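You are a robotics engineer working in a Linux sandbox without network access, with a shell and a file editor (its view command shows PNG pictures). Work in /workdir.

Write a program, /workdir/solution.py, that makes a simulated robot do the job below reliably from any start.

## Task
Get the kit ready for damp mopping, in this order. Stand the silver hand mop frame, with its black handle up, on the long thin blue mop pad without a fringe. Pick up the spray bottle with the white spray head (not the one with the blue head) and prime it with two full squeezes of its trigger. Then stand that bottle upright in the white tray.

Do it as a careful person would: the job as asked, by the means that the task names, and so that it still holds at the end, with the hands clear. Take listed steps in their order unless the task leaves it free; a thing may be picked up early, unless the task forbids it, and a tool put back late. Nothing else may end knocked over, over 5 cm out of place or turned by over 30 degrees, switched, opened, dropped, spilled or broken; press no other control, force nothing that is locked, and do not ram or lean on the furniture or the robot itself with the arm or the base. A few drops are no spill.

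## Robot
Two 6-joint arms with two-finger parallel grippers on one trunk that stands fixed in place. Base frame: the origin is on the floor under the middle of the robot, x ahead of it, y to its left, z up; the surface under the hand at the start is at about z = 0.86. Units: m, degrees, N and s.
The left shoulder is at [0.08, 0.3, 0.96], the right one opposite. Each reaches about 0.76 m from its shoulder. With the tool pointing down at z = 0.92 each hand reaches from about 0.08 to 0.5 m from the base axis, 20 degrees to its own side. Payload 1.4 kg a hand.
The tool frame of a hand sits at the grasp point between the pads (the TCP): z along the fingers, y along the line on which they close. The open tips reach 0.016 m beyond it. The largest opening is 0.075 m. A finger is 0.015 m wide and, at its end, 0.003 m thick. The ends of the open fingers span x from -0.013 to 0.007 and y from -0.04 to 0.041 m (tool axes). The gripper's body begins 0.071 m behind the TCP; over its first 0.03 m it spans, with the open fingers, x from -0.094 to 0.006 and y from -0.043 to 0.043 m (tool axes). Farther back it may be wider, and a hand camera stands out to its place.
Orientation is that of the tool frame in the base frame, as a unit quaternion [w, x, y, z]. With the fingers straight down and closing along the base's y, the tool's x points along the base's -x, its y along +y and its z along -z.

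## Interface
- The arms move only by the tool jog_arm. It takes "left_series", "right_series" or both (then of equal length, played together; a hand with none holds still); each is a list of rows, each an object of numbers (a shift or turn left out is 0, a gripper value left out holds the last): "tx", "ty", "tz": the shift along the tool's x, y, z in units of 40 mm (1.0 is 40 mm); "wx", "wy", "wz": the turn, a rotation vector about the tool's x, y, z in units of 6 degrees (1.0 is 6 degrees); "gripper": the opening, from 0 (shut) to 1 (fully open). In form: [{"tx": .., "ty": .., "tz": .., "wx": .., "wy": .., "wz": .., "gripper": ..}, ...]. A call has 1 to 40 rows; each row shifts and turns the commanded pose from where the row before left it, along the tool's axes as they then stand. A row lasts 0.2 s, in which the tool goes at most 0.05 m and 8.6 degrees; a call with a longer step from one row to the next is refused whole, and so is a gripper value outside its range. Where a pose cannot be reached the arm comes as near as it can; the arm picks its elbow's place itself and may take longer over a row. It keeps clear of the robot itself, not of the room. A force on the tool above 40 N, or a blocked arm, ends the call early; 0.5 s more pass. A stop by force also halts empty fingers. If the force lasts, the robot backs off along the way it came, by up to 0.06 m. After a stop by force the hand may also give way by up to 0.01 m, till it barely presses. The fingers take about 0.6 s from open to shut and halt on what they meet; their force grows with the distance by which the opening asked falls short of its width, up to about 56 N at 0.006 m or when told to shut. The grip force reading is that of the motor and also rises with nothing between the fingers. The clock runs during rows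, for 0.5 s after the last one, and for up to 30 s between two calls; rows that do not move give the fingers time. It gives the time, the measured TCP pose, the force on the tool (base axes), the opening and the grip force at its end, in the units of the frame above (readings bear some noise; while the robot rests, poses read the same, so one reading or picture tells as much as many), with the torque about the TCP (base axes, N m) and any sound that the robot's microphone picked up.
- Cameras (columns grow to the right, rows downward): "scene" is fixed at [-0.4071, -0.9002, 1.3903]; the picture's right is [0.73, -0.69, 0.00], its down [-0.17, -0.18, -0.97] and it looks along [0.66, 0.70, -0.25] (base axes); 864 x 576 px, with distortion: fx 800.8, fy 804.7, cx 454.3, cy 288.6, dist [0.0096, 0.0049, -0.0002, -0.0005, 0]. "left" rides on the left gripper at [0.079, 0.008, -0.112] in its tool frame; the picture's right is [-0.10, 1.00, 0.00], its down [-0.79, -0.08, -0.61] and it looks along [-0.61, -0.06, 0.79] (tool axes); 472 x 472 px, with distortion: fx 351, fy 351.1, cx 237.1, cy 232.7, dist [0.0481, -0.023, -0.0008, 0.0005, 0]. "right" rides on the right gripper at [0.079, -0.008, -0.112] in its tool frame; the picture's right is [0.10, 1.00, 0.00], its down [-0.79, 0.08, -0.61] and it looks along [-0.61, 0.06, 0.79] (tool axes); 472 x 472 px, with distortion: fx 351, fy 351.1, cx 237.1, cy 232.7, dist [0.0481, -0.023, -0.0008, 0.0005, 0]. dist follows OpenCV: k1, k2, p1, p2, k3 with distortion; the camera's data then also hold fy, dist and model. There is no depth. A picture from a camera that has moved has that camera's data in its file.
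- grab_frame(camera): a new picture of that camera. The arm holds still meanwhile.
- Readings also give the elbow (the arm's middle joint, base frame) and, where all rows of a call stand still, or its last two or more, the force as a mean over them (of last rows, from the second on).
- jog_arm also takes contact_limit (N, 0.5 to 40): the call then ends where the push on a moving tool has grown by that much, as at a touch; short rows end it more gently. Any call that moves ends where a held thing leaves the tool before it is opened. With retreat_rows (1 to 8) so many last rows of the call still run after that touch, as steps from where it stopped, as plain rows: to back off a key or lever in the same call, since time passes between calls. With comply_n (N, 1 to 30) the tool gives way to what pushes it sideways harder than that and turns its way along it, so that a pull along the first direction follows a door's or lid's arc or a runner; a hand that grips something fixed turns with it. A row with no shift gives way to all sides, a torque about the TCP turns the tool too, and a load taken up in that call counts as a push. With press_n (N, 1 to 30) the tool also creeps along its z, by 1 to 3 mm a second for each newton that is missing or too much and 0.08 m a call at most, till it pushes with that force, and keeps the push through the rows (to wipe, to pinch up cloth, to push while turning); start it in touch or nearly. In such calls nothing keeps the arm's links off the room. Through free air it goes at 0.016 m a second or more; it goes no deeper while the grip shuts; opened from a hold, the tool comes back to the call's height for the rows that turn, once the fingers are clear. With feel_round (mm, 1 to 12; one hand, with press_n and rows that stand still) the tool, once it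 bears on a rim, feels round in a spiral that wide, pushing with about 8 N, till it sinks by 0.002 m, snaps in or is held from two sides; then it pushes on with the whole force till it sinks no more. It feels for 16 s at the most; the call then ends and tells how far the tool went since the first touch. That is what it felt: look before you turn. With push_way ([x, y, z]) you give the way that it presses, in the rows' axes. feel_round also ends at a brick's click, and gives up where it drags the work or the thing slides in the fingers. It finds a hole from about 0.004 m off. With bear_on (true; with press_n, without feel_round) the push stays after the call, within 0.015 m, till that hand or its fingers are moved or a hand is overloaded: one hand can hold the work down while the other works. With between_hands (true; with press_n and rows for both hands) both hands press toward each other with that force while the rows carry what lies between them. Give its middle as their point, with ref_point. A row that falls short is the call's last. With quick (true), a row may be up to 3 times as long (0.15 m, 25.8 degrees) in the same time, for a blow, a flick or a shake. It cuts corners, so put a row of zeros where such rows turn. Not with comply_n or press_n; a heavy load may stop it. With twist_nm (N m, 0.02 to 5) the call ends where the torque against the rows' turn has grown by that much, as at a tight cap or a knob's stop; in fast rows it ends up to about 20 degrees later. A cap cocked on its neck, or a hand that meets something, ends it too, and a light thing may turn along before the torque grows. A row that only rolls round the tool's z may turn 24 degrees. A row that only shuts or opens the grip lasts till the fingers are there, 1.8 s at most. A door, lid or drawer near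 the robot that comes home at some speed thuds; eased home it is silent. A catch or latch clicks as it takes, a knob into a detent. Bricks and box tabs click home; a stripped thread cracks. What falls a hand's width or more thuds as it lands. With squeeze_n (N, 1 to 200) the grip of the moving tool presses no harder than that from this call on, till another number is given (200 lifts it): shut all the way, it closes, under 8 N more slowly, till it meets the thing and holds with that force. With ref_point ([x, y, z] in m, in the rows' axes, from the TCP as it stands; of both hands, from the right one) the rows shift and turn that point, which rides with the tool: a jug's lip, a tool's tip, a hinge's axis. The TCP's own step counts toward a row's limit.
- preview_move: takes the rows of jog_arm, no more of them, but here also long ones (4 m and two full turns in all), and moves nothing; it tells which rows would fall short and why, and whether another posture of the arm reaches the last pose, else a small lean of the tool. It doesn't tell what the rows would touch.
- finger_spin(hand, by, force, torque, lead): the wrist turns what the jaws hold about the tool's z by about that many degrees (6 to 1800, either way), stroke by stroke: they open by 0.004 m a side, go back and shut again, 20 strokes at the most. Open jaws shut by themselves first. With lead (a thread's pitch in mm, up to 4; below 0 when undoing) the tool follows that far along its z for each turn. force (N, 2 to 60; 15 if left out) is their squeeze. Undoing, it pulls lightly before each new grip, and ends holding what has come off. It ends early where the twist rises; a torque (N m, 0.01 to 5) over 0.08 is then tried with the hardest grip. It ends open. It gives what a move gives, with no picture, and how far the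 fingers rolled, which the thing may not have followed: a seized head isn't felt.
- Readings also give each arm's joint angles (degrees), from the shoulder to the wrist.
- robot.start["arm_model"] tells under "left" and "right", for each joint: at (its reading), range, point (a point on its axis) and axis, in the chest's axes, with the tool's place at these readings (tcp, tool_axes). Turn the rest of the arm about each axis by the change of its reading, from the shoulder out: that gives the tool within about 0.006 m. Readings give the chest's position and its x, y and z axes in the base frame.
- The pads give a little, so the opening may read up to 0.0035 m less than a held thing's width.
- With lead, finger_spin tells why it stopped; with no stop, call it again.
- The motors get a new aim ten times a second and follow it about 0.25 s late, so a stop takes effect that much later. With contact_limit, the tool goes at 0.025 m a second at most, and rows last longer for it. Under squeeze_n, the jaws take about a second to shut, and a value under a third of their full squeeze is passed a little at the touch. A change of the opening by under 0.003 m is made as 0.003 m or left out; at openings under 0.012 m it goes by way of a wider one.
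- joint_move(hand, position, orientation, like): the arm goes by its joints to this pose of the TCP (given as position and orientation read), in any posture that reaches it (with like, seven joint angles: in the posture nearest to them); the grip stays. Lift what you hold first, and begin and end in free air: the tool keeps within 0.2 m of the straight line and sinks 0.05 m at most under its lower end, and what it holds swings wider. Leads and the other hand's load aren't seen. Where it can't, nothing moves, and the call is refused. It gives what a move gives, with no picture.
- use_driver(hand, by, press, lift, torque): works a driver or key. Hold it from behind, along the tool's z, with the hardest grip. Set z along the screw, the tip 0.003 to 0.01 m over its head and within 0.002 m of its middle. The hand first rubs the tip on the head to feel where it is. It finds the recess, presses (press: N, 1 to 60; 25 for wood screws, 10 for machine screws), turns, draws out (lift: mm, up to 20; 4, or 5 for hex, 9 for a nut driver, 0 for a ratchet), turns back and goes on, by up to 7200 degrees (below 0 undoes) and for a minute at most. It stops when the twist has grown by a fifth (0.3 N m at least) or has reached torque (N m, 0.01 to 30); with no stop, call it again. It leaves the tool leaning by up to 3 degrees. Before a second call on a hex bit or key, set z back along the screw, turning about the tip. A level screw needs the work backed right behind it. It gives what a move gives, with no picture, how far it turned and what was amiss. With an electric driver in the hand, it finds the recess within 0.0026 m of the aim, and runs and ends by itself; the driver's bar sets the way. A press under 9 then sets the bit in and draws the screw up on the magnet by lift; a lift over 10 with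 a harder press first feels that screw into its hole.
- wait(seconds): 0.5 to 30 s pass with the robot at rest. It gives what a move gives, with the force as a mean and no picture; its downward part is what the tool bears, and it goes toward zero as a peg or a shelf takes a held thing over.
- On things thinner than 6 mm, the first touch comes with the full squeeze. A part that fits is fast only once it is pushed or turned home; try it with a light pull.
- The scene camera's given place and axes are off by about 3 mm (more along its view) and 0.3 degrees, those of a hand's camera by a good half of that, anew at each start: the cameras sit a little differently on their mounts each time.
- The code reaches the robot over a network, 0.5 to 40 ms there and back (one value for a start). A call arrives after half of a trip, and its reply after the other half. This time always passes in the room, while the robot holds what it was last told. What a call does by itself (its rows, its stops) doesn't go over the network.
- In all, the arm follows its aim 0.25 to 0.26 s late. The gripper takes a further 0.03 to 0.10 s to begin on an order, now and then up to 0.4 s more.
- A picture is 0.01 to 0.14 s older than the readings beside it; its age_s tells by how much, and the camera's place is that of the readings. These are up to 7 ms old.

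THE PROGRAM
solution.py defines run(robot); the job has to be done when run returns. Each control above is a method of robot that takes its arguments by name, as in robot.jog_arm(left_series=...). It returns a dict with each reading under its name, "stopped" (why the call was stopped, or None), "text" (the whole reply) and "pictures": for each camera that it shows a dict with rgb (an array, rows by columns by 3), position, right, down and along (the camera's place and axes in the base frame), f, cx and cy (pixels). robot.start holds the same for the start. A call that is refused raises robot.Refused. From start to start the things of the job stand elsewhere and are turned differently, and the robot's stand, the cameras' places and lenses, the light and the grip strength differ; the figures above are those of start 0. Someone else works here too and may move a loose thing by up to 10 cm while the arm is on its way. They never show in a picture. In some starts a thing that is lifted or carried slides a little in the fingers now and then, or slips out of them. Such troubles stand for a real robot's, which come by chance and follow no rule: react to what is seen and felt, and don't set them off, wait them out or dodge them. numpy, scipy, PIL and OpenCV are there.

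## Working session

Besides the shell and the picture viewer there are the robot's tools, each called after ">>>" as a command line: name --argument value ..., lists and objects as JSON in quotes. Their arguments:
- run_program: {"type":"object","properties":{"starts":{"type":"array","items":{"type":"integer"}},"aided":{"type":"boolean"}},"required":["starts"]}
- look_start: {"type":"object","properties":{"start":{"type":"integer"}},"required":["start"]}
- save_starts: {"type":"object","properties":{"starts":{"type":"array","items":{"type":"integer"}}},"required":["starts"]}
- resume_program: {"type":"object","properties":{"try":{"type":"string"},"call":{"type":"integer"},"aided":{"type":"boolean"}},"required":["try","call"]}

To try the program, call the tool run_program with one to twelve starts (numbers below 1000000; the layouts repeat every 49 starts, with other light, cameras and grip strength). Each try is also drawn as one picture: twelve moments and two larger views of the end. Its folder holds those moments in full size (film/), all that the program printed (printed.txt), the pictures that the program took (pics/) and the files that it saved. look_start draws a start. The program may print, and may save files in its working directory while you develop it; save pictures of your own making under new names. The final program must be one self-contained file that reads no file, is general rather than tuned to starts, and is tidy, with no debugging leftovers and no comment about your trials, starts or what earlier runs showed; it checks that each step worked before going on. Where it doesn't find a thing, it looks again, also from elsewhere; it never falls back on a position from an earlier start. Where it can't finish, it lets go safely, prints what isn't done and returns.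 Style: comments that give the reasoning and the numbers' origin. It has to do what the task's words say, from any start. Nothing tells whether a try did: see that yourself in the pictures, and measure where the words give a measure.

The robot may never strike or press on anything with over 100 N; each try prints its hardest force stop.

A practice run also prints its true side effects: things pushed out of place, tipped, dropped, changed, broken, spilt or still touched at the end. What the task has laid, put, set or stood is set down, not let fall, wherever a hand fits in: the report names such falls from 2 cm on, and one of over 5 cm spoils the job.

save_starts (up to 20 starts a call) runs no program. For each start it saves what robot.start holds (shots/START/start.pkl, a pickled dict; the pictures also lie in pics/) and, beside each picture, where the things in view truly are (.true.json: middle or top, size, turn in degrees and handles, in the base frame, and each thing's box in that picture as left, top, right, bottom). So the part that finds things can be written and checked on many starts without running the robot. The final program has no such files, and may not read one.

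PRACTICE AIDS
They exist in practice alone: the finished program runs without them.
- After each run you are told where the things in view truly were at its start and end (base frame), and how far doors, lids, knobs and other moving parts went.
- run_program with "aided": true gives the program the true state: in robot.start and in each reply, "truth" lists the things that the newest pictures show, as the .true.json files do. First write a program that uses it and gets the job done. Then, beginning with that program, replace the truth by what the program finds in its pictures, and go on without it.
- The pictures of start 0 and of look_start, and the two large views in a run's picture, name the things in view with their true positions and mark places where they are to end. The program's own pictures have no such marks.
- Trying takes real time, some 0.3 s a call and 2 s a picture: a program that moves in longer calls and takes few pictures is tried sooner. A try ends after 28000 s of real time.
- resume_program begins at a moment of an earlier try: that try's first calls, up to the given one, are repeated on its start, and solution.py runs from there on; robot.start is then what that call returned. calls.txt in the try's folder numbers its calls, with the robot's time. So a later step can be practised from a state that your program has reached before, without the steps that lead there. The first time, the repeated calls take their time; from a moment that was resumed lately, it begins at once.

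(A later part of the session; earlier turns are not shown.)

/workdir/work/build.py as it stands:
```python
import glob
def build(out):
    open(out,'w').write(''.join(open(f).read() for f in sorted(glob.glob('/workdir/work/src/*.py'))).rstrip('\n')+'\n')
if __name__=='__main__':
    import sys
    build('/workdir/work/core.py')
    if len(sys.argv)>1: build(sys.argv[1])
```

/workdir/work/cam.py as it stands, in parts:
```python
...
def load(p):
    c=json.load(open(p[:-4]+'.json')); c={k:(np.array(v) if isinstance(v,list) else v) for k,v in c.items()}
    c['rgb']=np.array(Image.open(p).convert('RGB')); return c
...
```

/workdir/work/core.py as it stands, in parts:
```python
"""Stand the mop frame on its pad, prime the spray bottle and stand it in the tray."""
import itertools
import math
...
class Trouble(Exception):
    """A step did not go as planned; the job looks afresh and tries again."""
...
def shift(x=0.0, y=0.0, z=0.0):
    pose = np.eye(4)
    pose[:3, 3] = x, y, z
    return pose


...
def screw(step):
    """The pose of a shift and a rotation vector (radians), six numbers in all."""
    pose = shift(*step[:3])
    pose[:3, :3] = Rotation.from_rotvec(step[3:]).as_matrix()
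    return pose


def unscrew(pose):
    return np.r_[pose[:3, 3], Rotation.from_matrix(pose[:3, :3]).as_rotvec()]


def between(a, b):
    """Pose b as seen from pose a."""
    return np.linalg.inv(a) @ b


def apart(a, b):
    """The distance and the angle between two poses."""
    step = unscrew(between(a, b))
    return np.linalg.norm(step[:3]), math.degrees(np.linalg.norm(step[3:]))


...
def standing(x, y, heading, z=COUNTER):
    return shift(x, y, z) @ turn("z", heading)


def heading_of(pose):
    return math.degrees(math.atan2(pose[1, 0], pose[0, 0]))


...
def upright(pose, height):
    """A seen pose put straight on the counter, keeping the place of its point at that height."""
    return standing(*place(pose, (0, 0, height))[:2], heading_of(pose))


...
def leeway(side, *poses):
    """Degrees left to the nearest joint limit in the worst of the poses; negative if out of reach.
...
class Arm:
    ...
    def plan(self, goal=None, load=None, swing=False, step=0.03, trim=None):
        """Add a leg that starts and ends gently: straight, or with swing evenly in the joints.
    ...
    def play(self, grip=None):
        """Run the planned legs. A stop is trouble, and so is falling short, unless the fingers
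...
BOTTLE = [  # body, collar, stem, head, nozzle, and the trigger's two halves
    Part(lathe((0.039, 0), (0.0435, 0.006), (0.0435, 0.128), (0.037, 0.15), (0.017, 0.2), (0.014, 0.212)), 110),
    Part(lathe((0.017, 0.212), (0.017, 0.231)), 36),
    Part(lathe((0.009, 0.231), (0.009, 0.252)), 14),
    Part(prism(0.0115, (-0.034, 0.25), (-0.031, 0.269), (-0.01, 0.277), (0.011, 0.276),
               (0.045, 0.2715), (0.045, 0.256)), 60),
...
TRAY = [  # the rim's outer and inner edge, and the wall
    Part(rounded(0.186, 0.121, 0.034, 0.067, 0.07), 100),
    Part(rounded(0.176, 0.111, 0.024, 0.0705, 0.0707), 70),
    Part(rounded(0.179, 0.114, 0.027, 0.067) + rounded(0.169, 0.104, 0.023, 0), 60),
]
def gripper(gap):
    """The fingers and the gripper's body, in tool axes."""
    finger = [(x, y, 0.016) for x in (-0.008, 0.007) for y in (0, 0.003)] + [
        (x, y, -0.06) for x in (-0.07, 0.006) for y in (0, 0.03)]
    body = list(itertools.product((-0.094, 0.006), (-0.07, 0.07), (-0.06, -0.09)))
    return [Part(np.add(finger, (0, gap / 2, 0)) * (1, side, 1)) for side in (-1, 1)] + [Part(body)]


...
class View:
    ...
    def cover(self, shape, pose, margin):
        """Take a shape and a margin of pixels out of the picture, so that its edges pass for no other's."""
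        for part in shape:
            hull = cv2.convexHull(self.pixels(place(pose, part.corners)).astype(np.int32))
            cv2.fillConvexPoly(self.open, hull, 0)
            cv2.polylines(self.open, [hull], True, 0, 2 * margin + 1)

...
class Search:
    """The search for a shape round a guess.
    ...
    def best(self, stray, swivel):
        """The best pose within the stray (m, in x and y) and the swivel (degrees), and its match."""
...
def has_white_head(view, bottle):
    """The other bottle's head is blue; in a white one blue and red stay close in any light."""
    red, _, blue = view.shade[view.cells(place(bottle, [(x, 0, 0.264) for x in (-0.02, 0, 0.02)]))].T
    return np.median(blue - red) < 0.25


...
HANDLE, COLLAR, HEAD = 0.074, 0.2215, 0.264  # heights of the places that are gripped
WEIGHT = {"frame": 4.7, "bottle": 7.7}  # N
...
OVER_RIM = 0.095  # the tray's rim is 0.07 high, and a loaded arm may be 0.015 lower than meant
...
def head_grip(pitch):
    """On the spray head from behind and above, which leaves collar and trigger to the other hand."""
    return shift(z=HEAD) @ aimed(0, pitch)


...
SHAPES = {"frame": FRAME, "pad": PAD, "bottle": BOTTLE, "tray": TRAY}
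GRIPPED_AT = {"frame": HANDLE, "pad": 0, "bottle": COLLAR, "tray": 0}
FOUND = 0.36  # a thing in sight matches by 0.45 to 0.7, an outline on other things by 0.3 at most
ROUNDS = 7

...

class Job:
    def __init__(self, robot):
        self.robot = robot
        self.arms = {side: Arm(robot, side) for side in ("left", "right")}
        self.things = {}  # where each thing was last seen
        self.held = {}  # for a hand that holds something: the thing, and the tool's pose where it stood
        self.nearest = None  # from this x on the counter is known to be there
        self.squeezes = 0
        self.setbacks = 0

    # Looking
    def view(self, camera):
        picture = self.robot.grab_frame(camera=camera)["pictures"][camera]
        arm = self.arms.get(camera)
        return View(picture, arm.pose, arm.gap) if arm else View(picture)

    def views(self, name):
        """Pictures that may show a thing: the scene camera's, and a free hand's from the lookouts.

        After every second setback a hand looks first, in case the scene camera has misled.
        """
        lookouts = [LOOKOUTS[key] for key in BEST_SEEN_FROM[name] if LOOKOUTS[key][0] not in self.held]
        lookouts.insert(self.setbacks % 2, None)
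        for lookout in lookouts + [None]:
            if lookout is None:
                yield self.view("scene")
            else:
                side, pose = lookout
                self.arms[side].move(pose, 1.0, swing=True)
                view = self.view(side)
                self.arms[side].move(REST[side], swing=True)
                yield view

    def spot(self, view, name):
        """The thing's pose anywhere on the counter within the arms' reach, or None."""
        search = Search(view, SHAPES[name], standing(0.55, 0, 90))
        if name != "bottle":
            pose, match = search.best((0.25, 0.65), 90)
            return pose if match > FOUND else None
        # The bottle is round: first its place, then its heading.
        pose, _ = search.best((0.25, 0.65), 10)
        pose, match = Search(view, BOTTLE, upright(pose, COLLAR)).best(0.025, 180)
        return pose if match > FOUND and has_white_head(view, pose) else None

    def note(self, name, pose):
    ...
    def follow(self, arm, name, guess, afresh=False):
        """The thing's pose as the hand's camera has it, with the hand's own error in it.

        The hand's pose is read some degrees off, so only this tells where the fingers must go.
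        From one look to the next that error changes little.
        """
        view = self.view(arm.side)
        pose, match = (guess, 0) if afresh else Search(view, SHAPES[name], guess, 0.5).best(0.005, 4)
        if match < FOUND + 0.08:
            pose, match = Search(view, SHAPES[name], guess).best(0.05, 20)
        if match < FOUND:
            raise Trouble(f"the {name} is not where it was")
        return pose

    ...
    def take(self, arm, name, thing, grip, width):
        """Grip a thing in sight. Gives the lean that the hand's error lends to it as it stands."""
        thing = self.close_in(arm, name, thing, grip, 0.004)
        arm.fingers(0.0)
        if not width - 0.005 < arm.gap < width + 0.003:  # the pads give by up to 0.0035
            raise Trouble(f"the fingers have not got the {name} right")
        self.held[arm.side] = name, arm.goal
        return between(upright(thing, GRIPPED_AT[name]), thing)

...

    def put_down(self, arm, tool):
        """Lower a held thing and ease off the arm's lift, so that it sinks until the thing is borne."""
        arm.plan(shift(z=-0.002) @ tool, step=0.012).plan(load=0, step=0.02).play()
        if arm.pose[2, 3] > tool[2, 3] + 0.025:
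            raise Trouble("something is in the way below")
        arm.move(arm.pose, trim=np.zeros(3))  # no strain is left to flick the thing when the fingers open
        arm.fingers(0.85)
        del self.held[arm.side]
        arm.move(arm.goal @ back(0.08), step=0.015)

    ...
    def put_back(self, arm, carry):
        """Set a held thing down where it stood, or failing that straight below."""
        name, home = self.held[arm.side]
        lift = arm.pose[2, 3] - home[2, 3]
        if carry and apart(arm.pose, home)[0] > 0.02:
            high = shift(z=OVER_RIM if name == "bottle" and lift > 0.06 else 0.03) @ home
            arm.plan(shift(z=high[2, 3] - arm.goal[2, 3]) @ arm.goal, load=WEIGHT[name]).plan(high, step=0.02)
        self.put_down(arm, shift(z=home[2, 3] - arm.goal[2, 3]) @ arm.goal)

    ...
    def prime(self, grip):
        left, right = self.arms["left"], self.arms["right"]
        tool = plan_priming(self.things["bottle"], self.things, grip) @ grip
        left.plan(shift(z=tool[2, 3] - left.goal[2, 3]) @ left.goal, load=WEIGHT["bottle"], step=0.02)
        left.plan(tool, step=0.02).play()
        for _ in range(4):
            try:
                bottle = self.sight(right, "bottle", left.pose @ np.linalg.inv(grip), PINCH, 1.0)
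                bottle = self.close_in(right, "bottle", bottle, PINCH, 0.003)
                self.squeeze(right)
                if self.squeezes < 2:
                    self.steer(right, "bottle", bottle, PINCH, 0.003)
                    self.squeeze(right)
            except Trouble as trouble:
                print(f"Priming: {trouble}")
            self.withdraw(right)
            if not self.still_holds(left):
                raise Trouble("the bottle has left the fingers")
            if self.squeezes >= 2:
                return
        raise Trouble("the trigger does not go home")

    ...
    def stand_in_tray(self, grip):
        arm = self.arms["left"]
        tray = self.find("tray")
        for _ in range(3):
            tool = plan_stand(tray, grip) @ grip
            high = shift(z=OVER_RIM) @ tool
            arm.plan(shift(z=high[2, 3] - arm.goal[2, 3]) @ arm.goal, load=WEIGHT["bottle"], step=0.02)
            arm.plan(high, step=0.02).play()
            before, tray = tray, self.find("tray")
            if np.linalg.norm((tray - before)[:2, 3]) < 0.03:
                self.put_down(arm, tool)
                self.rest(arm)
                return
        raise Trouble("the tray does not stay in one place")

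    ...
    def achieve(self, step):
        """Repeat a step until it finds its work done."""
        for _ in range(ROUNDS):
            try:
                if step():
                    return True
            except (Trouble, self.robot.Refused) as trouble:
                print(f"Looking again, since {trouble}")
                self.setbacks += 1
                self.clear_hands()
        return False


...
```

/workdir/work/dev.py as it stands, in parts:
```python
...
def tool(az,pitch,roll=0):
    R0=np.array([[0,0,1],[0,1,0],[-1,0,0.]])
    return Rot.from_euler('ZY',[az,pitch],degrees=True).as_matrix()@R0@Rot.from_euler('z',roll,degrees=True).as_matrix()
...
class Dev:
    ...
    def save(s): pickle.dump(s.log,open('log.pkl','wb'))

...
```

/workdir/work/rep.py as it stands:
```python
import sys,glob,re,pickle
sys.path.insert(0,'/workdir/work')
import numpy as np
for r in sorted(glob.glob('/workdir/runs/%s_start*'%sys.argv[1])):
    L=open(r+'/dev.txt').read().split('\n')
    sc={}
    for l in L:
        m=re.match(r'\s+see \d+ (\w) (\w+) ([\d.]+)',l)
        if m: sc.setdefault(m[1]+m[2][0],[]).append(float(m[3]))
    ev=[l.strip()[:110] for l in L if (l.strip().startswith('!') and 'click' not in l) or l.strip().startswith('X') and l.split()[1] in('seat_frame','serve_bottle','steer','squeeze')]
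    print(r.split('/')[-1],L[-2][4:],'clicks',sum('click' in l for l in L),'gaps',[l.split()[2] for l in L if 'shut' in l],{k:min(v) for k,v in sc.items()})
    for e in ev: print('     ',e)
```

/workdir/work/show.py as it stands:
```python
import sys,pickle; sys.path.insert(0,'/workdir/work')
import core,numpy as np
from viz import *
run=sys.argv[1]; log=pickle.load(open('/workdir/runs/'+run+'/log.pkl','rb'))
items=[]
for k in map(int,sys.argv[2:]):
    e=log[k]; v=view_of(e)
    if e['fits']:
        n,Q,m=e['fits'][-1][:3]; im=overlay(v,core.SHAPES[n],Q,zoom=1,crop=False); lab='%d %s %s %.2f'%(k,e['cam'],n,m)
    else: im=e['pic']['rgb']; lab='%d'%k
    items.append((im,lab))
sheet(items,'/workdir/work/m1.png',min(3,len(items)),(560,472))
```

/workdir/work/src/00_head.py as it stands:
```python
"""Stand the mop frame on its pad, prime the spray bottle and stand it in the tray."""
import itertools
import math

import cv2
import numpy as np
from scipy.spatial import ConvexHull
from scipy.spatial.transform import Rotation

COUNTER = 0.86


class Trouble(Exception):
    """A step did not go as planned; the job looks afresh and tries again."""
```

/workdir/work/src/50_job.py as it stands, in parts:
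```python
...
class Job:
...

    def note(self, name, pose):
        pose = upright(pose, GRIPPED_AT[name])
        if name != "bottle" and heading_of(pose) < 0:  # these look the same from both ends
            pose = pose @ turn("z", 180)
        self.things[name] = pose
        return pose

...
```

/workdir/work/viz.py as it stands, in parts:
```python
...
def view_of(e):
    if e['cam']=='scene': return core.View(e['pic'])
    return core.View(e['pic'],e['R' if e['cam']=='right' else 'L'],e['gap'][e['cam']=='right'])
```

View /workdir/work/m1.png

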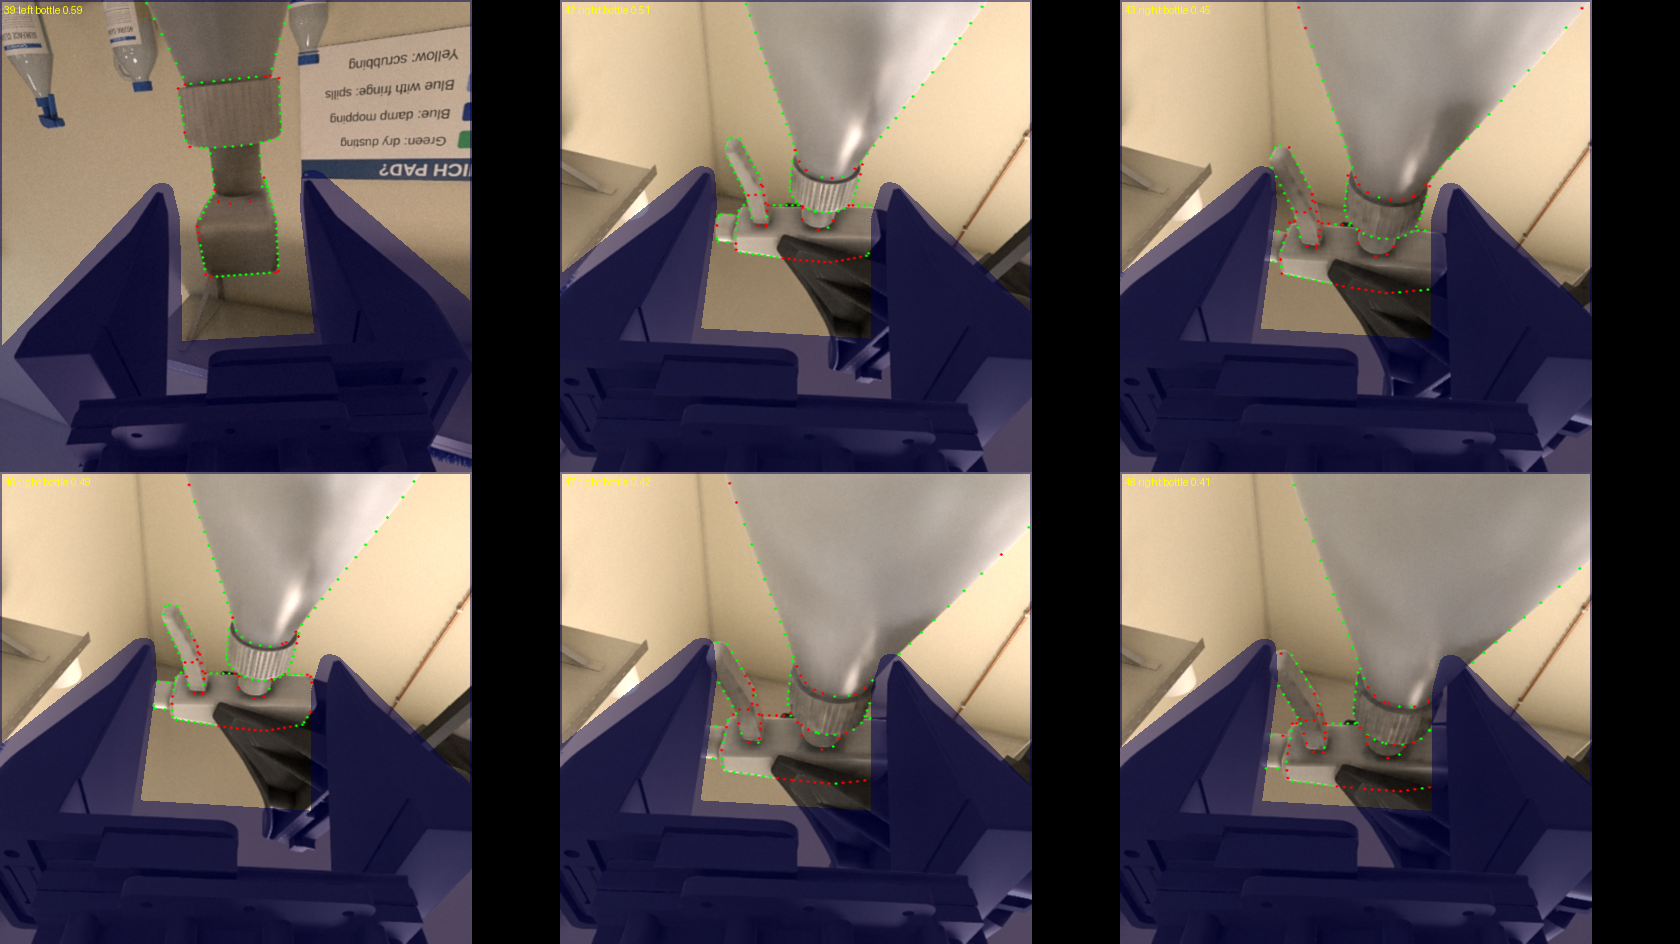

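```bash
cd /workdir; python3 - <<'E'
import re
p='work/src/50_job.py'; s=open(p).read()
def rep(a,b):
    global s
    assert s.count(a)==1,(s.count(a),a); s=s.replace(a,b)
rep('''        self.setbacks = 0
''','''        self.misses = dict.fromkeys(SHAPES, 0)  # how often a hand did not find a thing where it was seen
''')
rep('''        After every second setback a hand looks first, in case the scene camera has misled.
''','''        After two misses a hand looks first, in case the scene camera has misled.
''')
rep("lookouts.insert(self.setbacks % 2, None)","lookouts.insert(self.misses[name] % 3 == 2, None)")
rep('''                self.setbacks += 1
''','')
rep('''        """The thing's pose anywhere on the counter within the arms' reach, or None."""
        search = Search(view, SHAPES[name], standing(0.55, 0, 90))
        if name != "bottle":
            pose, match = search.best((0.25, 0.65), 90)
            return pose if match > FOUND else None
        # The bottle is round: first its place, then its heading.
        pose, _ = search.best((0.25, 0.65), 10)
        pose, match = Search(view, BOTTLE, upright(pose, COLLAR)).best(0.025, 180)
        return pose if match > FOUND and has_white_head(view, pose) else None
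''','''        """The thing's pose: near where it was, or else anywhere within the arms' reach. None if it does not show."""
        areas = [(self.things[name], 0.12, 40, CLEAR)] if name in self.things else []
        for middle, stray, swivel, least in areas + [(standing(0.55, 0, 90), (0.25, 0.65), 90, FOUND)]:
            if name == "bottle":  # it is round: first its place, then its heading
                pose, _ = Search(view, BOTTLE, middle).best(stray, 10)
                middle, stray, swivel = upright(pose, COLLAR), 0.025, 180
            pose, match = Search(view, SHAPES[name], middle).best(stray, swivel)
            if match > least and (name != "bottle" or has_white_head(view, pose)):
                return pose
        return None
''')
rep('''FOUND = 0.36  # a thing in sight matches by 0.45 to 0.7, an outline on other things by 0.3 at most
''','''FOUND, CLEAR = 0.36, 0.44  # a thing in sight matches by 0.4 to 0.7, an outline on other things by 0.2 to 0.35
''')
rep('''        view = self.view(arm.side)
        pose, match = (guess, 0)''','''        view = self.view(arm.side)
        for side, hold in self.held.items():
            if side != arm.side:
                view.cover(gripper(self.arms[side].gap), guess @ hold.grip, 4)
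        pose, match = (guess, 0)''')
rep("if match < FOUND + 0.08:","if match < CLEAR:")
rep('''        if match < FOUND:
            raise Trouble(f"the {name} is not where it was")''','''        if match < FOUND:
            self.misses[name] += 1
            raise Trouble(f"the {name} is not where it was")''')
rep("self.held[arm.side] = name, arm.goal","self.held[arm.side] = Hold(name, grip, arm.goal)")
rep("name, home = self.held[arm.side]","name, _, home = self.held[arm.side]")
rep('''        self.held = {}  # for a hand that holds something: the thing, and the tool's pose where it stood
''','''        self.held = {}  # the Hold of each hand that has something
''')
rep('''

class Job:''','''
Hold = collections.namedtuple("Hold", "name grip home")  # home is the tool's pose where the thing stood


class Job:''')
rep('''        left.plan(shift(z=tool[2, 3] - left.goal[2, 3]) @ left.goal, load=WEIGHT["bottle"], step=0.02)
        left.plan(tool, step=0.02).play()
''','''        self.carry(left, tool)
''')
rep('''            high = shift(z=OVER_RIM) @ tool
            arm.plan(shift(z=high[2, 3] - arm.goal[2, 3]) @ arm.goal, load=WEIGHT["bottle"], step=0.02)
            arm.plan(high, step=0.02).play()
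''','''            self.carry(arm, shift(z=OVER_RIM) @ tool)
''')
rep('''    def put_down(self, arm, tool):''','''    def carry(self, arm, tool):
        """Take a held thing to the tool's pose. It rises to that height first, or as early on the way as the arm can."""
        rise = tool[2, 3] - arm.goal[2, 3]
        arm.plan(shift(z=np.clip(rise, 0, 0.04)) @ arm.goal, load=WEIGHT[self.held[arm.side].name], step=0.02)
        way = unscrew(between(arm.goal, tool))
        for part in np.linspace(0, 1, 11):
            corner = arm.goal @ screw(part * way)
            corner[2, 3] = tool[2, 3]
            if leeway(arm.side, corner) > 2:
                arm.plan(corner, step=0.02)
                break
        arm.plan(tool, step=0.02).play()

    def put_down(self, arm, tool):''')
rep('''        lift = arm.pose[2, 3] - home[2, 3]
        if carry and apart(arm.pose, home)[0] > 0.02:
            high = shift(z=OVER_RIM if name == "bottle" and lift > 0.06 else 0.03) @ home
            arm.plan(shift(z=high[2, 3] - arm.goal[2, 3]) @ arm.goal, load=WEIGHT[name]).plan(high, step=0.02)
''','''        if carry and apart(arm.pose, home)[0] > 0.02:
            high = shift(z=max(0.04, arm.pose[2, 3] - home[2, 3])) @ home
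            self.carry(arm, high if leeway(arm.side, high) > 0 else shift(z=0.04) @ home)
''')
open(p,'w').write(s)
p='work/src/00_head.py'; s=open(p).read()
rep("import itertools","import collections\nimport itertools"); open(p,'w').write(s)
E
python3 work/build.py; cat > work/t8.py <<'E'
import sys,pickle; sys.path.insert(0,'/workdir/work')
from core import *
from viz import *
from fitshape import tp
np.set_printoptions(precision=3,suppress=True)
log=pickle.load(open('/workdir/runs/019_start21/log.pkl','rb'))
for k in (20,50,51,52,54,62,34):
    e=log[k]; v=view_of(e); g=standing(.42,.2,93)
    for st in ((.12,40),(.04,10)):
        Q,m=Search(v,TRAY,g).best(*st); print(k,st,Q[:3,3],round(heading_of(Q)),'%.2f'%m)
for k in (42,43,46,47,48):
    e=log[k]; v=view_of(e); g=e['fits'][0][3]
    m0=Search(v,BOTTLE,g,.5).best(.005,4)[1]
    v.cover(gripper(.023),g@head_grip(15),4); print(k,m0,Search(v,BOTTLE,g,.5).best(.005,4)[1])
E
python3 work/t8.py
```

```text
20 (0.12, 40) [0.437 0.185 0.861] 94 0.46
20 (0.04, 10) [0.438 0.185 0.861] 94 0.46
50 (0.12, 40) [0.427 0.23  0.892] 95 0.42
50 (0.04, 10) [0.427 0.23  0.892] 95 0.42
51 (0.12, 40) [0.425 0.227 0.894] 95 0.54
51 (0.04, 10) [0.427 0.228 0.893] 95 0.53
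52 (0.12, 40) [0.428 0.228 0.893] 95 0.43
52 (0.04, 10) [0.428 0.228 0.893] 95 0.43
54 (0.12, 40) [0.427 0.226 0.893] 94 0.44
54 (0.04, 10) [0.427 0.227 0.893] 94 0.44
62 (0.12, 40) [0.436 0.186 0.863] 94 0.45
62 (0.04, 10) [0.437 0.186 0.862] 94 0.45
34 (0.12, 40) [0.438 0.186 0.861] 94 0.47
34 (0.04, 10) [0.439 0.186 0.86 ] 94 0.47
42 0.5051370485215265 0.5141330988637256
43 0.44870168221097034 0.4493797725343107
46 0.4939368463331653 0.5240309524677053
47 0.4170828764367311 0.4392033892727737
48 0.4223174797447745 0.4461620418170026
```

```bash
cd /workdir; python3 - <<'E'
p='work/src/50_job.py'; s=open(p).read()
a=s.index('        areas = [(self.things[name], 0.12, 40, CLEAR)]'); b=s.index('    def note(')
s=s[:a]+'''        areas = [(self.things[name], 0.12, 40)] if name in self.things else []
        found, least = None, FOUND
        for middle, stray, swivel in areas + [(standing(0.55, 0, 90), (0.25, 0.65), 90)]:
            if name == "bottle":  # it is round: first its place, then its heading
                pose, _ = Search(view, BOTTLE, middle).best(stray, 10)
                middle, stray, swivel = upright(pose, COLLAR), 0.025, 180
            pose, match = Search(view, SHAPES[name], middle).best(stray, swivel)
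            if match > least and (name != "bottle" or has_white_head(view, pose)):
                found, least = pose, match + 0.04  # a place farther off has to be clearly better
                if match > CLEAR:
                    break
        return found

'''+s[b:]
open(p,'w').write(s)
E
python3 work/build.py; cat solution.py
```

```text
import sys; sys.path.insert(0,'/workdir/work')
import devrun
def run(robot): devrun.run(robot)
```

>>> run_program --starts '[21,1,2,3,4,5]' --aided true

```text
start 21: the program ran to its end; ended at 169 s after 88 calls; force stops 0; side effects: none; picture: runs/020_start21/film.png
truly, at the start (base frame, m): hand mop frame middle [0.424, -0.362, 0.902], turned -83.0 degrees; damp mop pad middle [0.6, -0.46, 0.865], its own corners [[0.539, -0.261, 0.865], [0.526, -0.654, 0.865], [0.661, -0.659, 0.865], [0.674, -0.266, 0.865]], 100% lying open; disinfectant spray bottle middle [0.55, -0.14, 0.975], turned -90.0 degrees; trigger middle [0.55, -0.103, 1.094], turned to -0.0 degrees (shut 0.0, open 20.0); soaking tray middle [0.431, 0.198, 0.895], turned 3.0 degrees; glove drawer middle [0.54, -0.707, 0.719], slid to 0.0 (shut 0.0, open 0.4); measuring jug middle [0.72, 0.53, 0.932], turned 110.0 degrees; high absorbency mop pad middle [0.75, 0.12, 0.871], its own corners [[0.673, 0.317, 0.871], [0.687, -0.082, 0.871], [0.827, -0.077, 0.871], [0.813, 0.322, 0.871]], 100% lying open
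truly, at the end (base frame, m): hand mop frame middle [0.607, -0.459, 0.912], turned -95.0 degrees; damp mop pad middle [0.597, -0.455, 0.865], its own corners [[0.536, -0.256, 0.865], [0.523, -0.649, 0.865], [0.658, -0.654, 0.865], [0.671, -0.26, 0.865]], 100% lying open; disinfectant spray bottle middle [0.427, 0.193, 0.979], turned -180.0 degrees; trigger middle [0.464, 0.193, 1.098], turned to -0.0 degrees (shut 0.0, open 20.0); soaking tray middle [0.431, 0.198, 0.895], turned 3.0 degrees; spray head middle [0.438, 0.193, 1.015], turned -180.0 degrees
truly, parts that move: trigger turns from 0 (shut) to 20 (open) degrees: -0 at the start, -0 to 20 on the way, -0 at the end; glove drawer slides from 0 (shut) to 400 (open) mm: 0 at the start, 0 to 0 on the way, 0 at the end; brush drawer slides from 0 (shut) to 400 (open) mm: 0 at the start, 0 to 0 on the way, 0 at the end
Done: the frame stands on the pad, and the primed bottle in the tray.

start 1: the program ran to its end; ended at 227 s after 129 calls; force stops 0; side effects: none; picture: runs/020_start1/film.png
truly, at the start (base frame, m): hand mop frame middle [0.47, -0.289, 0.902], turned -97.0 degrees; damp mop pad middle [0.65, -0.31, 0.865], its own corners [[0.589, -0.111, 0.865], [0.576, -0.504, 0.865], [0.711, -0.509, 0.865], [0.724, -0.116, 0.865]], 100% lying open; disinfectant spray bottle middle [0.6, 0.01, 0.975], turned -90.0 degrees; trigger middle [0.6, 0.047, 1.094], turned to -0.0 degrees (shut 0.0, open 20.0); soaking tray middle [0.491, 0.353, 0.895], turned -6.0 degrees; pad drawer middle [0.59, 0.557, 0.719], slid to 0.0 (shut 0.0, open 0.4); brush drawer middle [0.59, 0.0, 0.719], slid to 0.0 (shut 0.0, open 0.4); high absorbency mop pad middle [0.8, 0.27, 0.871], its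 own corners [[0.723, 0.467, 0.871], [0.737, 0.068, 0.871], [0.877, 0.073, 0.871], [0.863, 0.472, 0.871]], 100% lying open; spray head middle [0.6, 0.021, 1.011], turned -90.0 degrees; glove drawer middle [0.59, -0.557, 0.719], slid to 0.0 (shut 0.0, open 0.4)
truly, at the end (base frame, m): hand mop frame middle [0.653, -0.303, 0.912], turned -94.0 degrees; damp mop pad middle [0.653, -0.308, 0.865], its own corners [[0.59, -0.109, 0.865], [0.58, -0.503, 0.865], [0.715, -0.506, 0.865], [0.725, -0.113, 0.865]], 100% lying open; disinfectant spray bottle middle [0.482, 0.354, 0.979], turned 165.0 degrees; trigger middle [0.518, 0.345, 1.098], turned to -0.0 degrees (shut 0.0, open 20.0); soaking tray middle [0.491, 0.353, 0.895], turned -6.0 degrees; spray head middle [0.493, 0.351, 1.015], turned 165.0 degrees
truly, parts that move: trigger turns from 0 (shut) to 20 (open) degrees: -0 at the start, -0 to 20 on the way, -0 at the end; pad drawer slides from 0 (shut) to 400 (open) mm: 0 at the start, 0 to 0 on the way, 0 at the end; brush drawer slides from 0 (shut) to 400 (open) mm: 0 at the start, 0 to 0 on the way, 0 at the end; glove drawer slides from 0 (shut) to 400 (open) mm: 0 at the start, 0 to 0 on the way, 0 at the end
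Done: the frame stands on the pad, and the primed bottle in the tray.

start 2: the program ran to its end; ended at 177 s after 98 calls; force stops 0; side effects: none; picture: runs/020_start2/film.png
truly, at the start (base frame, m): hand mop frame middle [0.44, -0.36, 0.902], turned -90.0 degrees; damp mop pad middle [0.6, -0.36, 0.865], its own corners [[0.539, -0.161, 0.865], [0.526, -0.554, 0.865], [0.661, -0.559, 0.865], [0.674, -0.166, 0.865]], 100% lying open; disinfectant spray bottle middle [0.55, -0.04, 0.975], turned -90.0 degrees; soaking tray middle [0.457, 0.298, 0.895], turned -170.0 degrees; pad drawer middle [0.54, 0.507, 0.719], slid to 0.0 (shut 0.0, open 0.4); glove drawer middle [0.54, -0.607, 0.719], slid to 0.0 (shut 0.0, open 0.4); high absorbency mop pad middle [0.75, 0.22, 0.871], its own corners [[0.673, 0.417, 0.871], [0.687, 0.018, 0.871], [0.827, 0.023, 0.871], [0.813, 0.422, 0.871]], 100% lying open; brush drawer middle [0.54, -0.05, 0.719], slid to 0.0 (shut 0.0, open 0.4); spray head middle [0.55, -0.029, 1.011], turned -90.0 degrees
truly, at the end (base frame, m): hand mop frame middle [0.592, -0.369, 0.912], turned -95.0 degrees; damp mop pad middle [0.6, -0.359, 0.865], its own corners [[0.539, -0.16, 0.865], [0.526, -0.554, 0.865], [0.661, -0.558, 0.865], [0.674, -0.165, 0.865]], 100% lying open; disinfectant spray bottle middle [0.446, 0.302, 0.979], turned 167.0 degrees; trigger middle [0.482, 0.293, 1.098], turned to -0.0 degrees (shut 0.0, open 20.0); soaking tray middle [0.457, 0.298, 0.895], turned -170.0 degrees; spray head middle [0.457, 0.299, 1.015], turned 167.0 degrees
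truly, parts that move: pad drawer slides from 0 (shut) to 400 (open) mm: 0 at the start, 0 to 0 on the way, 0 at the end; glove drawer slides from 0 (shut) to 400 (open) mm: 0 at the start, 0 to 0 on the way, 0 at the end; brush drawer slides from 0 (shut) to 400 (open) mm: 0 at the start, 0 to 0 on the way, 0 at the end; trigger turns from 0 (shut) to 20 (open) degrees: -0 at the start, -0 to 20 on the way, -0 at the end
Done: the frame stands on the pad, and the primed bottle in the tray.

start 3: the program ran to its end; ended at 175 s after 96 calls; force stops 0; side effects: none; picture: runs/020_start3/film.png
truly, at the start (base frame, m): hand mop frame middle [0.389, -0.468, 0.902], turned 83.0 degrees; damp mop pad middle [0.6, -0.36, 0.865], its own corners [[0.539, -0.161, 0.865], [0.526, -0.554, 0.865], [0.661, -0.559, 0.865], [0.674, -0.166, 0.865]], 100% lying open; disinfectant spray bottle middle [0.55, -0.04, 0.975], turned -90.0 degrees; trigger middle [0.55, -0.003, 1.094], turned to -0.0 degrees (shut 0.0, open 20.0); soaking tray middle [0.514, 0.296, 0.895], turned 180.0 degrees; glove drawer middle [0.54, -0.607, 0.719], slid to 0.0 (shut 0.0, open 0.4); pad drawer middle [0.54, 0.507, 0.719], slid to 0.0 (shut 0.0, open 0.4); high absorbency mop pad middle [0.75, 0.22, 0.871], its own corners [[0.673, 0.417, 0.871], [0.687, 0.018, 0.871], [0.827, 0.023, 0.871], [0.813, 0.422, 0.871]], 100% lying open
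truly, at the end (base frame, m): hand mop frame middle [0.592, -0.351, 0.912], turned 86.0 degrees; damp mop pad middle [0.598, -0.36, 0.865], its own corners [[0.537, -0.161, 0.865], [0.525, -0.555, 0.865], [0.66, -0.559, 0.865], [0.672, -0.165, 0.865]], 100% lying open; disinfectant spray bottle middle [0.516, 0.283, 0.979], turned 164.0 degrees; trigger middle [0.552, 0.273, 1.098], turned to -0.0 degrees (shut 0.0, open 20.0); soaking tray middle [0.514, 0.296, 0.895], turned 179.0 degrees; spray head middle [0.527, 0.28, 1.015], turned 164.0 degrees
truly, parts that move: trigger turns from 0 (shut) to 20 (open) degrees: -0 at the start, -0 to 20 on the way, -0 at the end; glove drawer slides from 0 (shut) to 400 (open) mm: 0 at the start, 0 to 0 on the way, 0 at the end; pad drawer slides from 0 (shut) to 400 (open) mm: 0 at the start, 0 to 0 on the way, 0 at the end; brush drawer slides from 0 (shut) to 400 (open) mm: 0 at the start, 0 to 0 on the way, 0 at the end
Done: the frame stands on the pad, and the primed bottle in the tray.

start 4: the program ran to its end; ended at 189 s after 105 calls; force stops 0; side effects: none; picture: runs/020_start4/film.png
truly, at the start (base frame, m): hand mop frame middle [0.386, -0.266, 0.902], turned 94.0 degrees; damp mop pad middle [0.6, -0.26, 0.865], its own corners [[0.539, -0.061, 0.865], [0.526, -0.454, 0.865], [0.661, -0.459, 0.865], [0.674, -0.066, 0.865]], 100% lying open; disinfectant spray bottle middle [0.55, 0.06, 0.975], turned -90.0 degrees; trigger middle [0.55, 0.097, 1.094], turned to -0.0 degrees (shut 0.0, open 20.0); soaking tray middle [0.486, 0.364, 0.895], turned 173.0 degrees; glove drawer middle [0.54, -0.507, 0.719], slid to 0.0 (shut 0.0, open 0.4); brush drawer middle [0.54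, 0.05, 0.719], slid to 0.0 (shut 0.0, open 0.4); high absorbency mop pad middle [0.75, 0.32, 0.871], its own corners [[0.673, 0.517, 0.871], [0.687, 0.118, 0.871], [0.827, 0.123, 0.871], [0.813, 0.522, 0.871]], 100% lying open; spray head middle [0.55, 0.071, 1.011], turned -90.0 degrees; sponge middle [0.76, -0.55, 0.876]; pad drawer middle [0.54, 0.607, 0.719], slid to 0.0 (shut 0.0, open 0.4)
truly, at the end (base frame, m): hand mop frame middle [0.6, -0.255, 0.912], turned 88.0 degrees; damp mop pad middle [0.6, -0.261, 0.865], its own corners [[0.539, -0.062, 0.865], [0.526, -0.455, 0.865], [0.661, -0.46, 0.865], [0.674, -0.066, 0.865]], 100% lying open; disinfectant spray bottle middle [0.487, 0.367, 0.979], turned 165.0 degrees; soaking tray middle [0.486, 0.364, 0.895], turned 173.0 degrees; spray head middle [0.498, 0.364, 1.015], turned 165.0 degrees
truly, parts that move: trigger turns from 0 (shut) to 20 (open) degrees: -0 at the start, -0 to 20 on the way, -0 at the end; glove drawer slides from 0 (shut) to 400 (open) mm: 0 at the start, 0 to 0 on the way, 0 at the end; brush drawer slides from 0 (shut) to 400 (open) mm: 0 at the start, 0 to 0 on the way, 0 at the end; pad drawer slides from 0 (shut) to 400 (open) mm: 0 at the start, 0 to 0 on the way, 0 at the end
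Done: the frame stands on the pad, and the primed bottle in the tray.

start 5: the program ran to its end; ended at 196 s after 106 calls; force stops 0; side effects: none; picture: runs/020_start5/film.png
truly, at the start (base frame, m): hand mop frame middle [0.416, -0.169, 0.902], turned -82.0 degrees; damp mop pad middle [0.6, -0.21, 0.865], its own corners [[0.539, -0.011, 0.865], [0.526, -0.404, 0.865], [0.661, -0.409, 0.865], [0.674, -0.016, 0.865]], 100% lying open; disinfectant spray bottle middle [0.55, 0.11, 0.975], turned -90.0 degrees; trigger middle [0.55, 0.147, 1.094], turned to -0.0 degrees (shut 0.0, open 20.0); soaking tray middle [0.444, 0.367, 0.895], turned -178.0 degrees; brush drawer middle [0.54, 0.1, 0.719], slid to 0.0 (shut 0.0, open 0.4); glove drawer middle [0.54, -0.457, 0.719], slid to 0.0 (shut 0.0, open 0.4); spray head middle [0.55, 0.121, 1.011], turned -90.0 degrees; high absorbency mop pad middle [0.75, 0.37, 0.871], its own corners [[0.673, 0.567, 0.871], [0.687, 0.168, 0.871], [0.827, 0.173, 0.871], [0.813, 0.572, 0.871]], 100% lying open
truly, at the end (base frame, m): hand mop frame middle [0.592, -0.211, 0.912], turned -92.0 degrees; damp mop pad middle [0.6, -0.21, 0.865], its own corners [[0.539, -0.011, 0.865], [0.526, -0.404, 0.865], [0.661, -0.409, 0.865], [0.674, -0.016, 0.865]], 100% lying open; disinfectant spray bottle middle [0.434, 0.354, 0.979], turned 167.0 degrees; trigger middle [0.47, 0.345, 1.098], turned to -0.0 degrees (shut 0.0, open 20.0); soaking tray middle [0.444, 0.367, 0.895], turned -178.0 degrees; spray head middle [0.444, 0.351, 1.015], turned 167.0 degrees
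truly, parts that move: trigger turns from 0 (shut) to 20 (open) degrees: -0 at the start, -0 to 20 on the way, -0 at the end; brush drawer slides from 0 (shut) to 400 (open) mm: 0 at the start, 0 to 0 on the way, 0 at the end; glove drawer slides from 0 (shut) to 400 (open) mm: 0 at the start, 0 to 0 on the way, 0 at the end
Looking again, since the bottle has moved, or the hand pushes it
Done: the frame stands on the pad, and the primed bottle in the tray.
```

```bash
cd /workdir; python3 work/rep.py 020; grep -v "steer\|withdraw" runs/020_start1/dev.txt | cut -c1-120 | head -70; grep -B12 -A8 "X steer" runs/020_start5/dev.txt | cut -c1-120
```

```text
020_start1 calls 129 t 223.8 cpu 41 pics 42 clicks 2 gaps ['0.0211', '0.0211', '0.032', '0.0231', '0.049', '0.049'] {'sf': 0.2, 'rf': 0.43, 'rp': 0.55, 'sb': 0.15, 'sp': 0.48, 'st': 0.53, 'rb': 0.45, 'lb': 0.5}
020_start2 calls 98 t 174.7 cpu 32 pics 31 clicks 2 gaps ['0.0215', '0.0319', '0.0232', '0.049', '0.049'] {'sf': 0.27, 'sp': 0.53, 'sb': 0.24, 'rf': 0.46, 'st': 0.49, 'rb': 0.42, 'lb': 0.47}
020_start21 calls 88 t 167.1 cpu 29 pics 30 clicks 2 gaps ['0.0214', '0.032', '0.023', '0.049', '0.049'] {'sf': 0.5, 'sp': 0.52, 'sb': 0.47, 'rf': 0.49, 'st': 0.5, 'rb': 0.43, 'lb': 0.54}
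020_start3 calls 96 t 172.5 cpu 31 pics 30 clicks 2 gaps ['0.0217', '0.0319', '0.0232', '0.049', '0.049'] {'sf': 0.19, 'sp': 0.49, 'sb': 0.16, 'rf': 0.47, 'st': 0.56, 'rb': 0.44, 'lb': 0.49}
020_start4 calls 105 t 186.7 cpu 30 pics 33 clicks 2 gaps ['0.0209', '0.0315', '0.0232', '0.0494', '0.0494'] {'sf': 0.44, 'sp': 0.48, 'sb': 0.2, 'rf': 0.43, 'st': 0.49, 'rb': 0.14, 'lb': 0.47}
020_start5 calls 106 t 194.4 cpu 30 pics 35 clicks 2 gaps ['0.0213', '0.0319', '0.0232', '0.049', '0.0494'] {'sf': 0.5, 'sp': 0.19, 'sb': 0.42, 'rf': 0.44, 'st': 0.59, 'rb': 0.46, 'lb': 0.4}
      X steer Trouble('the bottle has moved, or the hand pushes it')
      X serve_bottle Trouble('the bottle has moved, or the hand pushes it')
      TRUE frame [ 0.47  -0.289  0.86 ] hd 83 lean 0
      TRUE pad [ 0.65 -0.31  0.86] hd 88 lean 0
      TRUE bottle [0.6  0.01 0.86] hd 90 lean 0
      TRUE tray [0.491 0.353 0.86 ] hd 174 lean 0
rise call 0 t 0
seat_frame call 2 t 8.3
    see 0 s frame 0.20 [0.742 0.201 0.859] hd 84 lean 0
    see 1 r frame 0.53 [ 0.478 -0.29   0.865] hd 87 lean 4
    see 1 r pad 0.55 [205.9 -22.3  -2. ] hd 95 lean 4
    see 1 r pad 0.62 [ 0.674 -0.31   0.86 ] hd 93 lean 3
    see 2 s bottle 0.56 [0.597 0.016 0.864] hd 92 lean 0
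    see 2 s bottle 0.56 [-0.1 -0.4  4.1] hd 92 lean 0
    see 3 r frame 0.60 [6.5 7.9 1.3] hd 87 lean 3
    see 4 r frame 0.64 [-2.5 -4.2  0.5] hd 86 lean 2
    see 5 r frame 0.63 [-1.5 -2.  -0.9] hd 86 lean 3
    see 6 r frame 0.56 [-2.5  2.2  0.9] hd 86 lean 4
    shut r 0.0211 56.0
   take r 17 miss [-0.1 -0.5 -0.6] 0.2 trim [ 1.  2. -1.] lead 3 gap 0.0211
   carry_frame r 18 miss [2.  1.7 8.9] 1.6 trim [ 1.  2. -1.] lead 38 gap 0.0211
      TRUE frame [ 0.671 -0.31   0.907] hd 89 lean 0
    see 7 s frame 0.47 [-7.2 -3.3  0.6] hd 89 lean 0
    see 7 s pad 0.53 [-25.6   4.7  -1.5] hd 88 lean 0
    see 8 r frame 0.43 [-0.7  2.4  3.3] hd 92 lean 5
   put_down r 26 miss [ 3.4  0.  -3.2] 0.2 trim [0. 0. 0.] lead 5 gap 0.0636
   rest r 27 miss [ 1.7 -2.7 -0.9] 0.4 trim [0. 0. 0.] lead 3 gap 0.0636
seat_frame call 27 t 59.3
      TRUE frame [ 0.675 -0.315  0.87 ] hd 90 lean 0
    see 9 s frame 0.57 [192.9 -51.5  -1.3] hd 90 lean 0
    see 9 s pad 0.49 [-21.2  17.3   0.9] hd 87 lean 0
    see 10 s bottle 0.58 [-0.1 -0.3  4. ] hd 92 lean 0
    see 10 s bottle 0.59 [-0.  -0.1  3.9] hd 92 lean 0
    see 11 r frame 0.60 [17.8 35.3 10.9] hd 95 lean 4
    see 12 r frame 0.64 [-0.9 -5.3  0.6] hd 94 lean 4
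    see 13 r frame 0.63 [-2.7 -1.5  1.3] hd 93 lean 4
    see 14 r frame 0.55 [-2.6  1.1  0.2] hd 92 lean 5
    shut r 0.0211 56.9
   take r 39 miss [-0.7 -0.3 -0.4] 0.3 trim [ 1. -0. -1.] lead 2 gap 0.0211
   carry_frame r 40 miss [ 3.  -1.7 -7.1] 0.2 trim [ 1. -0. -1.] lead 51 gap 0.0211
      TRUE frame [ 0.657 -0.302  0.9  ] hd 87 lean 0
    see 15 s frame 0.43 [-3.5  9.4 11.8] hd 87 lean 1
    see 15 s pad 0.53 [ 3.  19.9 -1.1] hd 88 lean 0
    see 16 r frame 0.46 [0.2 1.  2.3] hd 90 lean 4
   put_down r 48 miss [ 2.9 -0.8 -4.1] 0.3 trim [0. 0. 0.] lead 5 gap 0.0632
   rest r 49 miss [ 1.7 -3.3 -0.5] 0.6 trim [0. 0. 0.] lead 4 gap 0.0632
seat_frame call 49 t 97.2
      TRUE frame [ 0.653 -0.303  0.87 ] hd 86 lean 0
    see 17 s frame 0.55 [-23.    9.6  -2.7] hd 86 lean 0
    see 17 s pad 0.48 [3.5 6.6 1.5] hd 88 lean 0
serve_bottle call 50 t 97.2
    see 18 s tray 0.61 [0.488 0.355 0.862] hd 84 lean 0
    see 19 s bottle 0.58 [0. 0. 4.] hd 92 lean 0
    see 19 s bottle 0.58 [-0.  -0.1  3.9] hd 92 lean 0
pick_up_bottle call 52 t 97.2
turn_bottle call 52 t 97.2
    see 20 r bottle 0.52 [ 3.5  0.8 16.1] hd 89 lean 5
    see 21 r bottle 0.55 [ 3.8  5.  -3.4] hd 90 lean 6
    see 22 r bottle 0.58 [-2.5 -2.4 -2. ] hd 90 lean 6
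    see 23 r bottle 0.55 [-0.2 -0.8  1.8] hd 90 lean 6
    see 24 r bottle 0.54 [0.6 1.4 2.3] hd 89 lean 6
    see 25 r bottle 0.56 [-0.4  1.9  0.7] hd 91 lean 6
    shut r 0.032 55.8
   take r 72 miss [-0.9 -1.2  0.2] 1.0 trim [-1.  0. 10.] lead 10 gap 0.032
   put_down r 76 miss [ 1.8  0.4 -5.2] 1.2 trim [0. 0. 0.] lead 6 gap 0.0639
      TRUE bottle [0.536 0.032 0.86 ] hd -10 lean 0
    see 26 r bottle 0.55 [-10.3 -27.2  -0.6] hd -11 lean 2
   rest r 78 miss [ 2.1 -1.6  0. ] 0.2 trim [0. 0. 0.] lead 3 gap 0.0639
    see 27 l bottle 0.58 [12.   1.4  2.3] hd -10 lean 1
    see 28 l bottle 0.51 [-3.4  5.   0.7] hd -10 lean 1
    see 29 l bottle 0.57 [ 2.9 -2.8  0.2] hd -7 lean 2
    see 30 l bottle 0.50 [-6.6  3.7  0.4] hd -10 lean 1
   steer r 40 miss [0.7 0.5 1.1] 0.4 trim [ 2.  3. -4.] lead 5 gap 0.0597
    shut r 0.0319 50.0
   take r 41 miss [0.6 0.7 1.5] 0.2 trim [ 2.  3. -4.] lead 6 gap 0.0319
   put_down r 45 miss [ 2.5  2.2 -6.6] 1.3 trim [0. 0. 0.] lead 7 gap 0.0638
      TRUE bottle [0.546 0.085 0.86 ] hd -1 lean 0
    see 15 r bottle 0.55 [ 0.3 -7.   1.7] hd 0 lean 2
   rest r 47 miss [ 0.1 -0.7  1.1] 0.5 trim [0. 0. 0.] lead 1 gap 0.0638
    see 16 l bottle 0.55 [ 4.9 -9.3  9.9] hd -2 lean 2
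    see 17 l bottle 0.40 [ 8.4  5.2 -5. ] hd -3 lean 3
    see 17 l bottle 0.45 [16.5  5.8 -7.1] hd 4 lean 2
   steer l 51 miss [-2.8  0.1  0.2] 0.5 trim [0. 0. 0.] lead 3 gap 0.06
    see 18 l bottle 0.53 [-14.6   2.6   4.4] hd 1 lean 2
  X steer Trouble('the bottle has moved, or the hand pushes it')
  X take Trouble('the bottle has moved, or the hand pushes it')
  X pick_up_bottle Trouble('the bottle has moved, or the hand pushes it')
  X serve_bottle Trouble('the bottle has moved, or the hand pushes it')
clear_hands call 54 t 106.6
   withdraw l 58 miss [2.4 2.3 2.3] 0.5 trim [0. 0. 0.] lead 4 gap 0.0749
   withdraw r 61 miss [-0.2 -0.6  0.8] 0.4 trim [0. 0. 0.] lead 1 gap 0.0749
serve_bottle call 61 t 121.6
    see 19 s tray 0.65 [-0.2 -0.3  1.3] hd 93 lean 0
```

```bash
cd /workdir; python3 work/show.py 020_start5 16 17 18; cp work/m1.png work/m2.png; python3 work/show.py 020_start1 0 1 7; python3 -c "
from PIL import Image
a=Image.open('work/m1.png');b=Image.open('work/m2.png');M=Image.new('RGB',(a.width,a.height*2));M.paste(a,(0,0));M.paste(b,(0,a.height));M.save('work/m1.png')"; grep -n "see" runs/020_start4/dev.txt | grep " 0\.[123]" ; grep -n "see" runs/020_start[235]/dev.txt | grep "[a-z] 0\.[123]"
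```

```text
7:    see 0 s frame 0.70 [ 0.392 -0.263  0.857] hd 95 lean 0
11:    see 1 s bottle 0.62 [-0.1  0.3 -0.2] hd 89 lean 0
15:    see 4 r frame 0.63 [-1.8  0.3 -1.8] hd 95 lean 5
25:    see 7 r frame 0.43 [-0.9  0.7  0.3] hd 87 lean 4
31:    see 8 s pad 0.71 [-0.7 -6.2  0.3] hd 88 lean 0
33:    see 9 s tray 0.65 [0.492 0.366 0.859] hd 83 lean 0
35:    see 10 s bottle 0.63 [ 0.1 -0.1  0.2] hd 90 lean 0
57:    see 20 l bottle 0.50 [-5.8  0.2  1.5] hd 1 lean 1
67:    see 24 r bottle 0.52 [-0.1 -0.2  0.1] hd -12 lean 3
84:    see 28 s tray 0.49 [ 0.1  0.5 -0.2] hd 83 lean 0
90:    see 30 s bottle 0.20 [150.6  82.9   0.9] hd 7 lean 0
91:    see 30 s bottle 0.21 [-20.2   8.4   0. ] hd -34 lean 0
92:    see 30 s bottle 0.25 [0.24  0.421 0.86 ] hd 82 lean 0
93:    see 30 s bottle 0.30 [ 0.  -2.6  0.5] hd -170 lean 0
94:    see 31 r bottle 0.14 [114.5 -56.   40.7] hd -24 lean 5
95:    see 31 r bottle 0.21 [28.7 22.6 23. ] hd -170 lean 2
100:    see 32 s pad 0.72 [-0.3 -5.2  0.3] hd 88 lean 0
runs/020_start2/dev.txt:31:    see 9 s frame 0.27 [  80.3 -107.1   -1.9] hd 87 lean 0
runs/020_start2/dev.txt:92:    see 29 s bottle 0.24 [111.  199.5  -0.3] hd -4 lean 0
runs/020_start2/dev.txt:93:    see 29 s bottle 0.28 [ 1.7 -1.  -0.1] hd 173 lean 0
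runs/020_start3/dev.txt:7:    see 0 s frame 0.38 [ 0.381 -0.471  0.859] hd 82 lean 0
runs/020_start3/dev.txt:30:    see 8 s frame 0.19 [ 56.5 -16.8  -1.3] hd 80 lean 0
runs/020_start3/dev.txt:90:    see 28 s bottle 0.16 [164.9  29.1   3.6] hd -17 lean 0
runs/020_start3/dev.txt:91:    see 28 s bottle 0.22 [-17.6   9.1  -2. ] hd -87 lean 0
runs/020_start3/dev.txt:92:    see 28 s bottle 0.39 [0.514 0.283 0.863] hd 105 lean 0
runs/020_start5/dev.txt:8:    see 0 s pad 0.19 [134.4 -65.6   0.1] hd 103 lean 0
```

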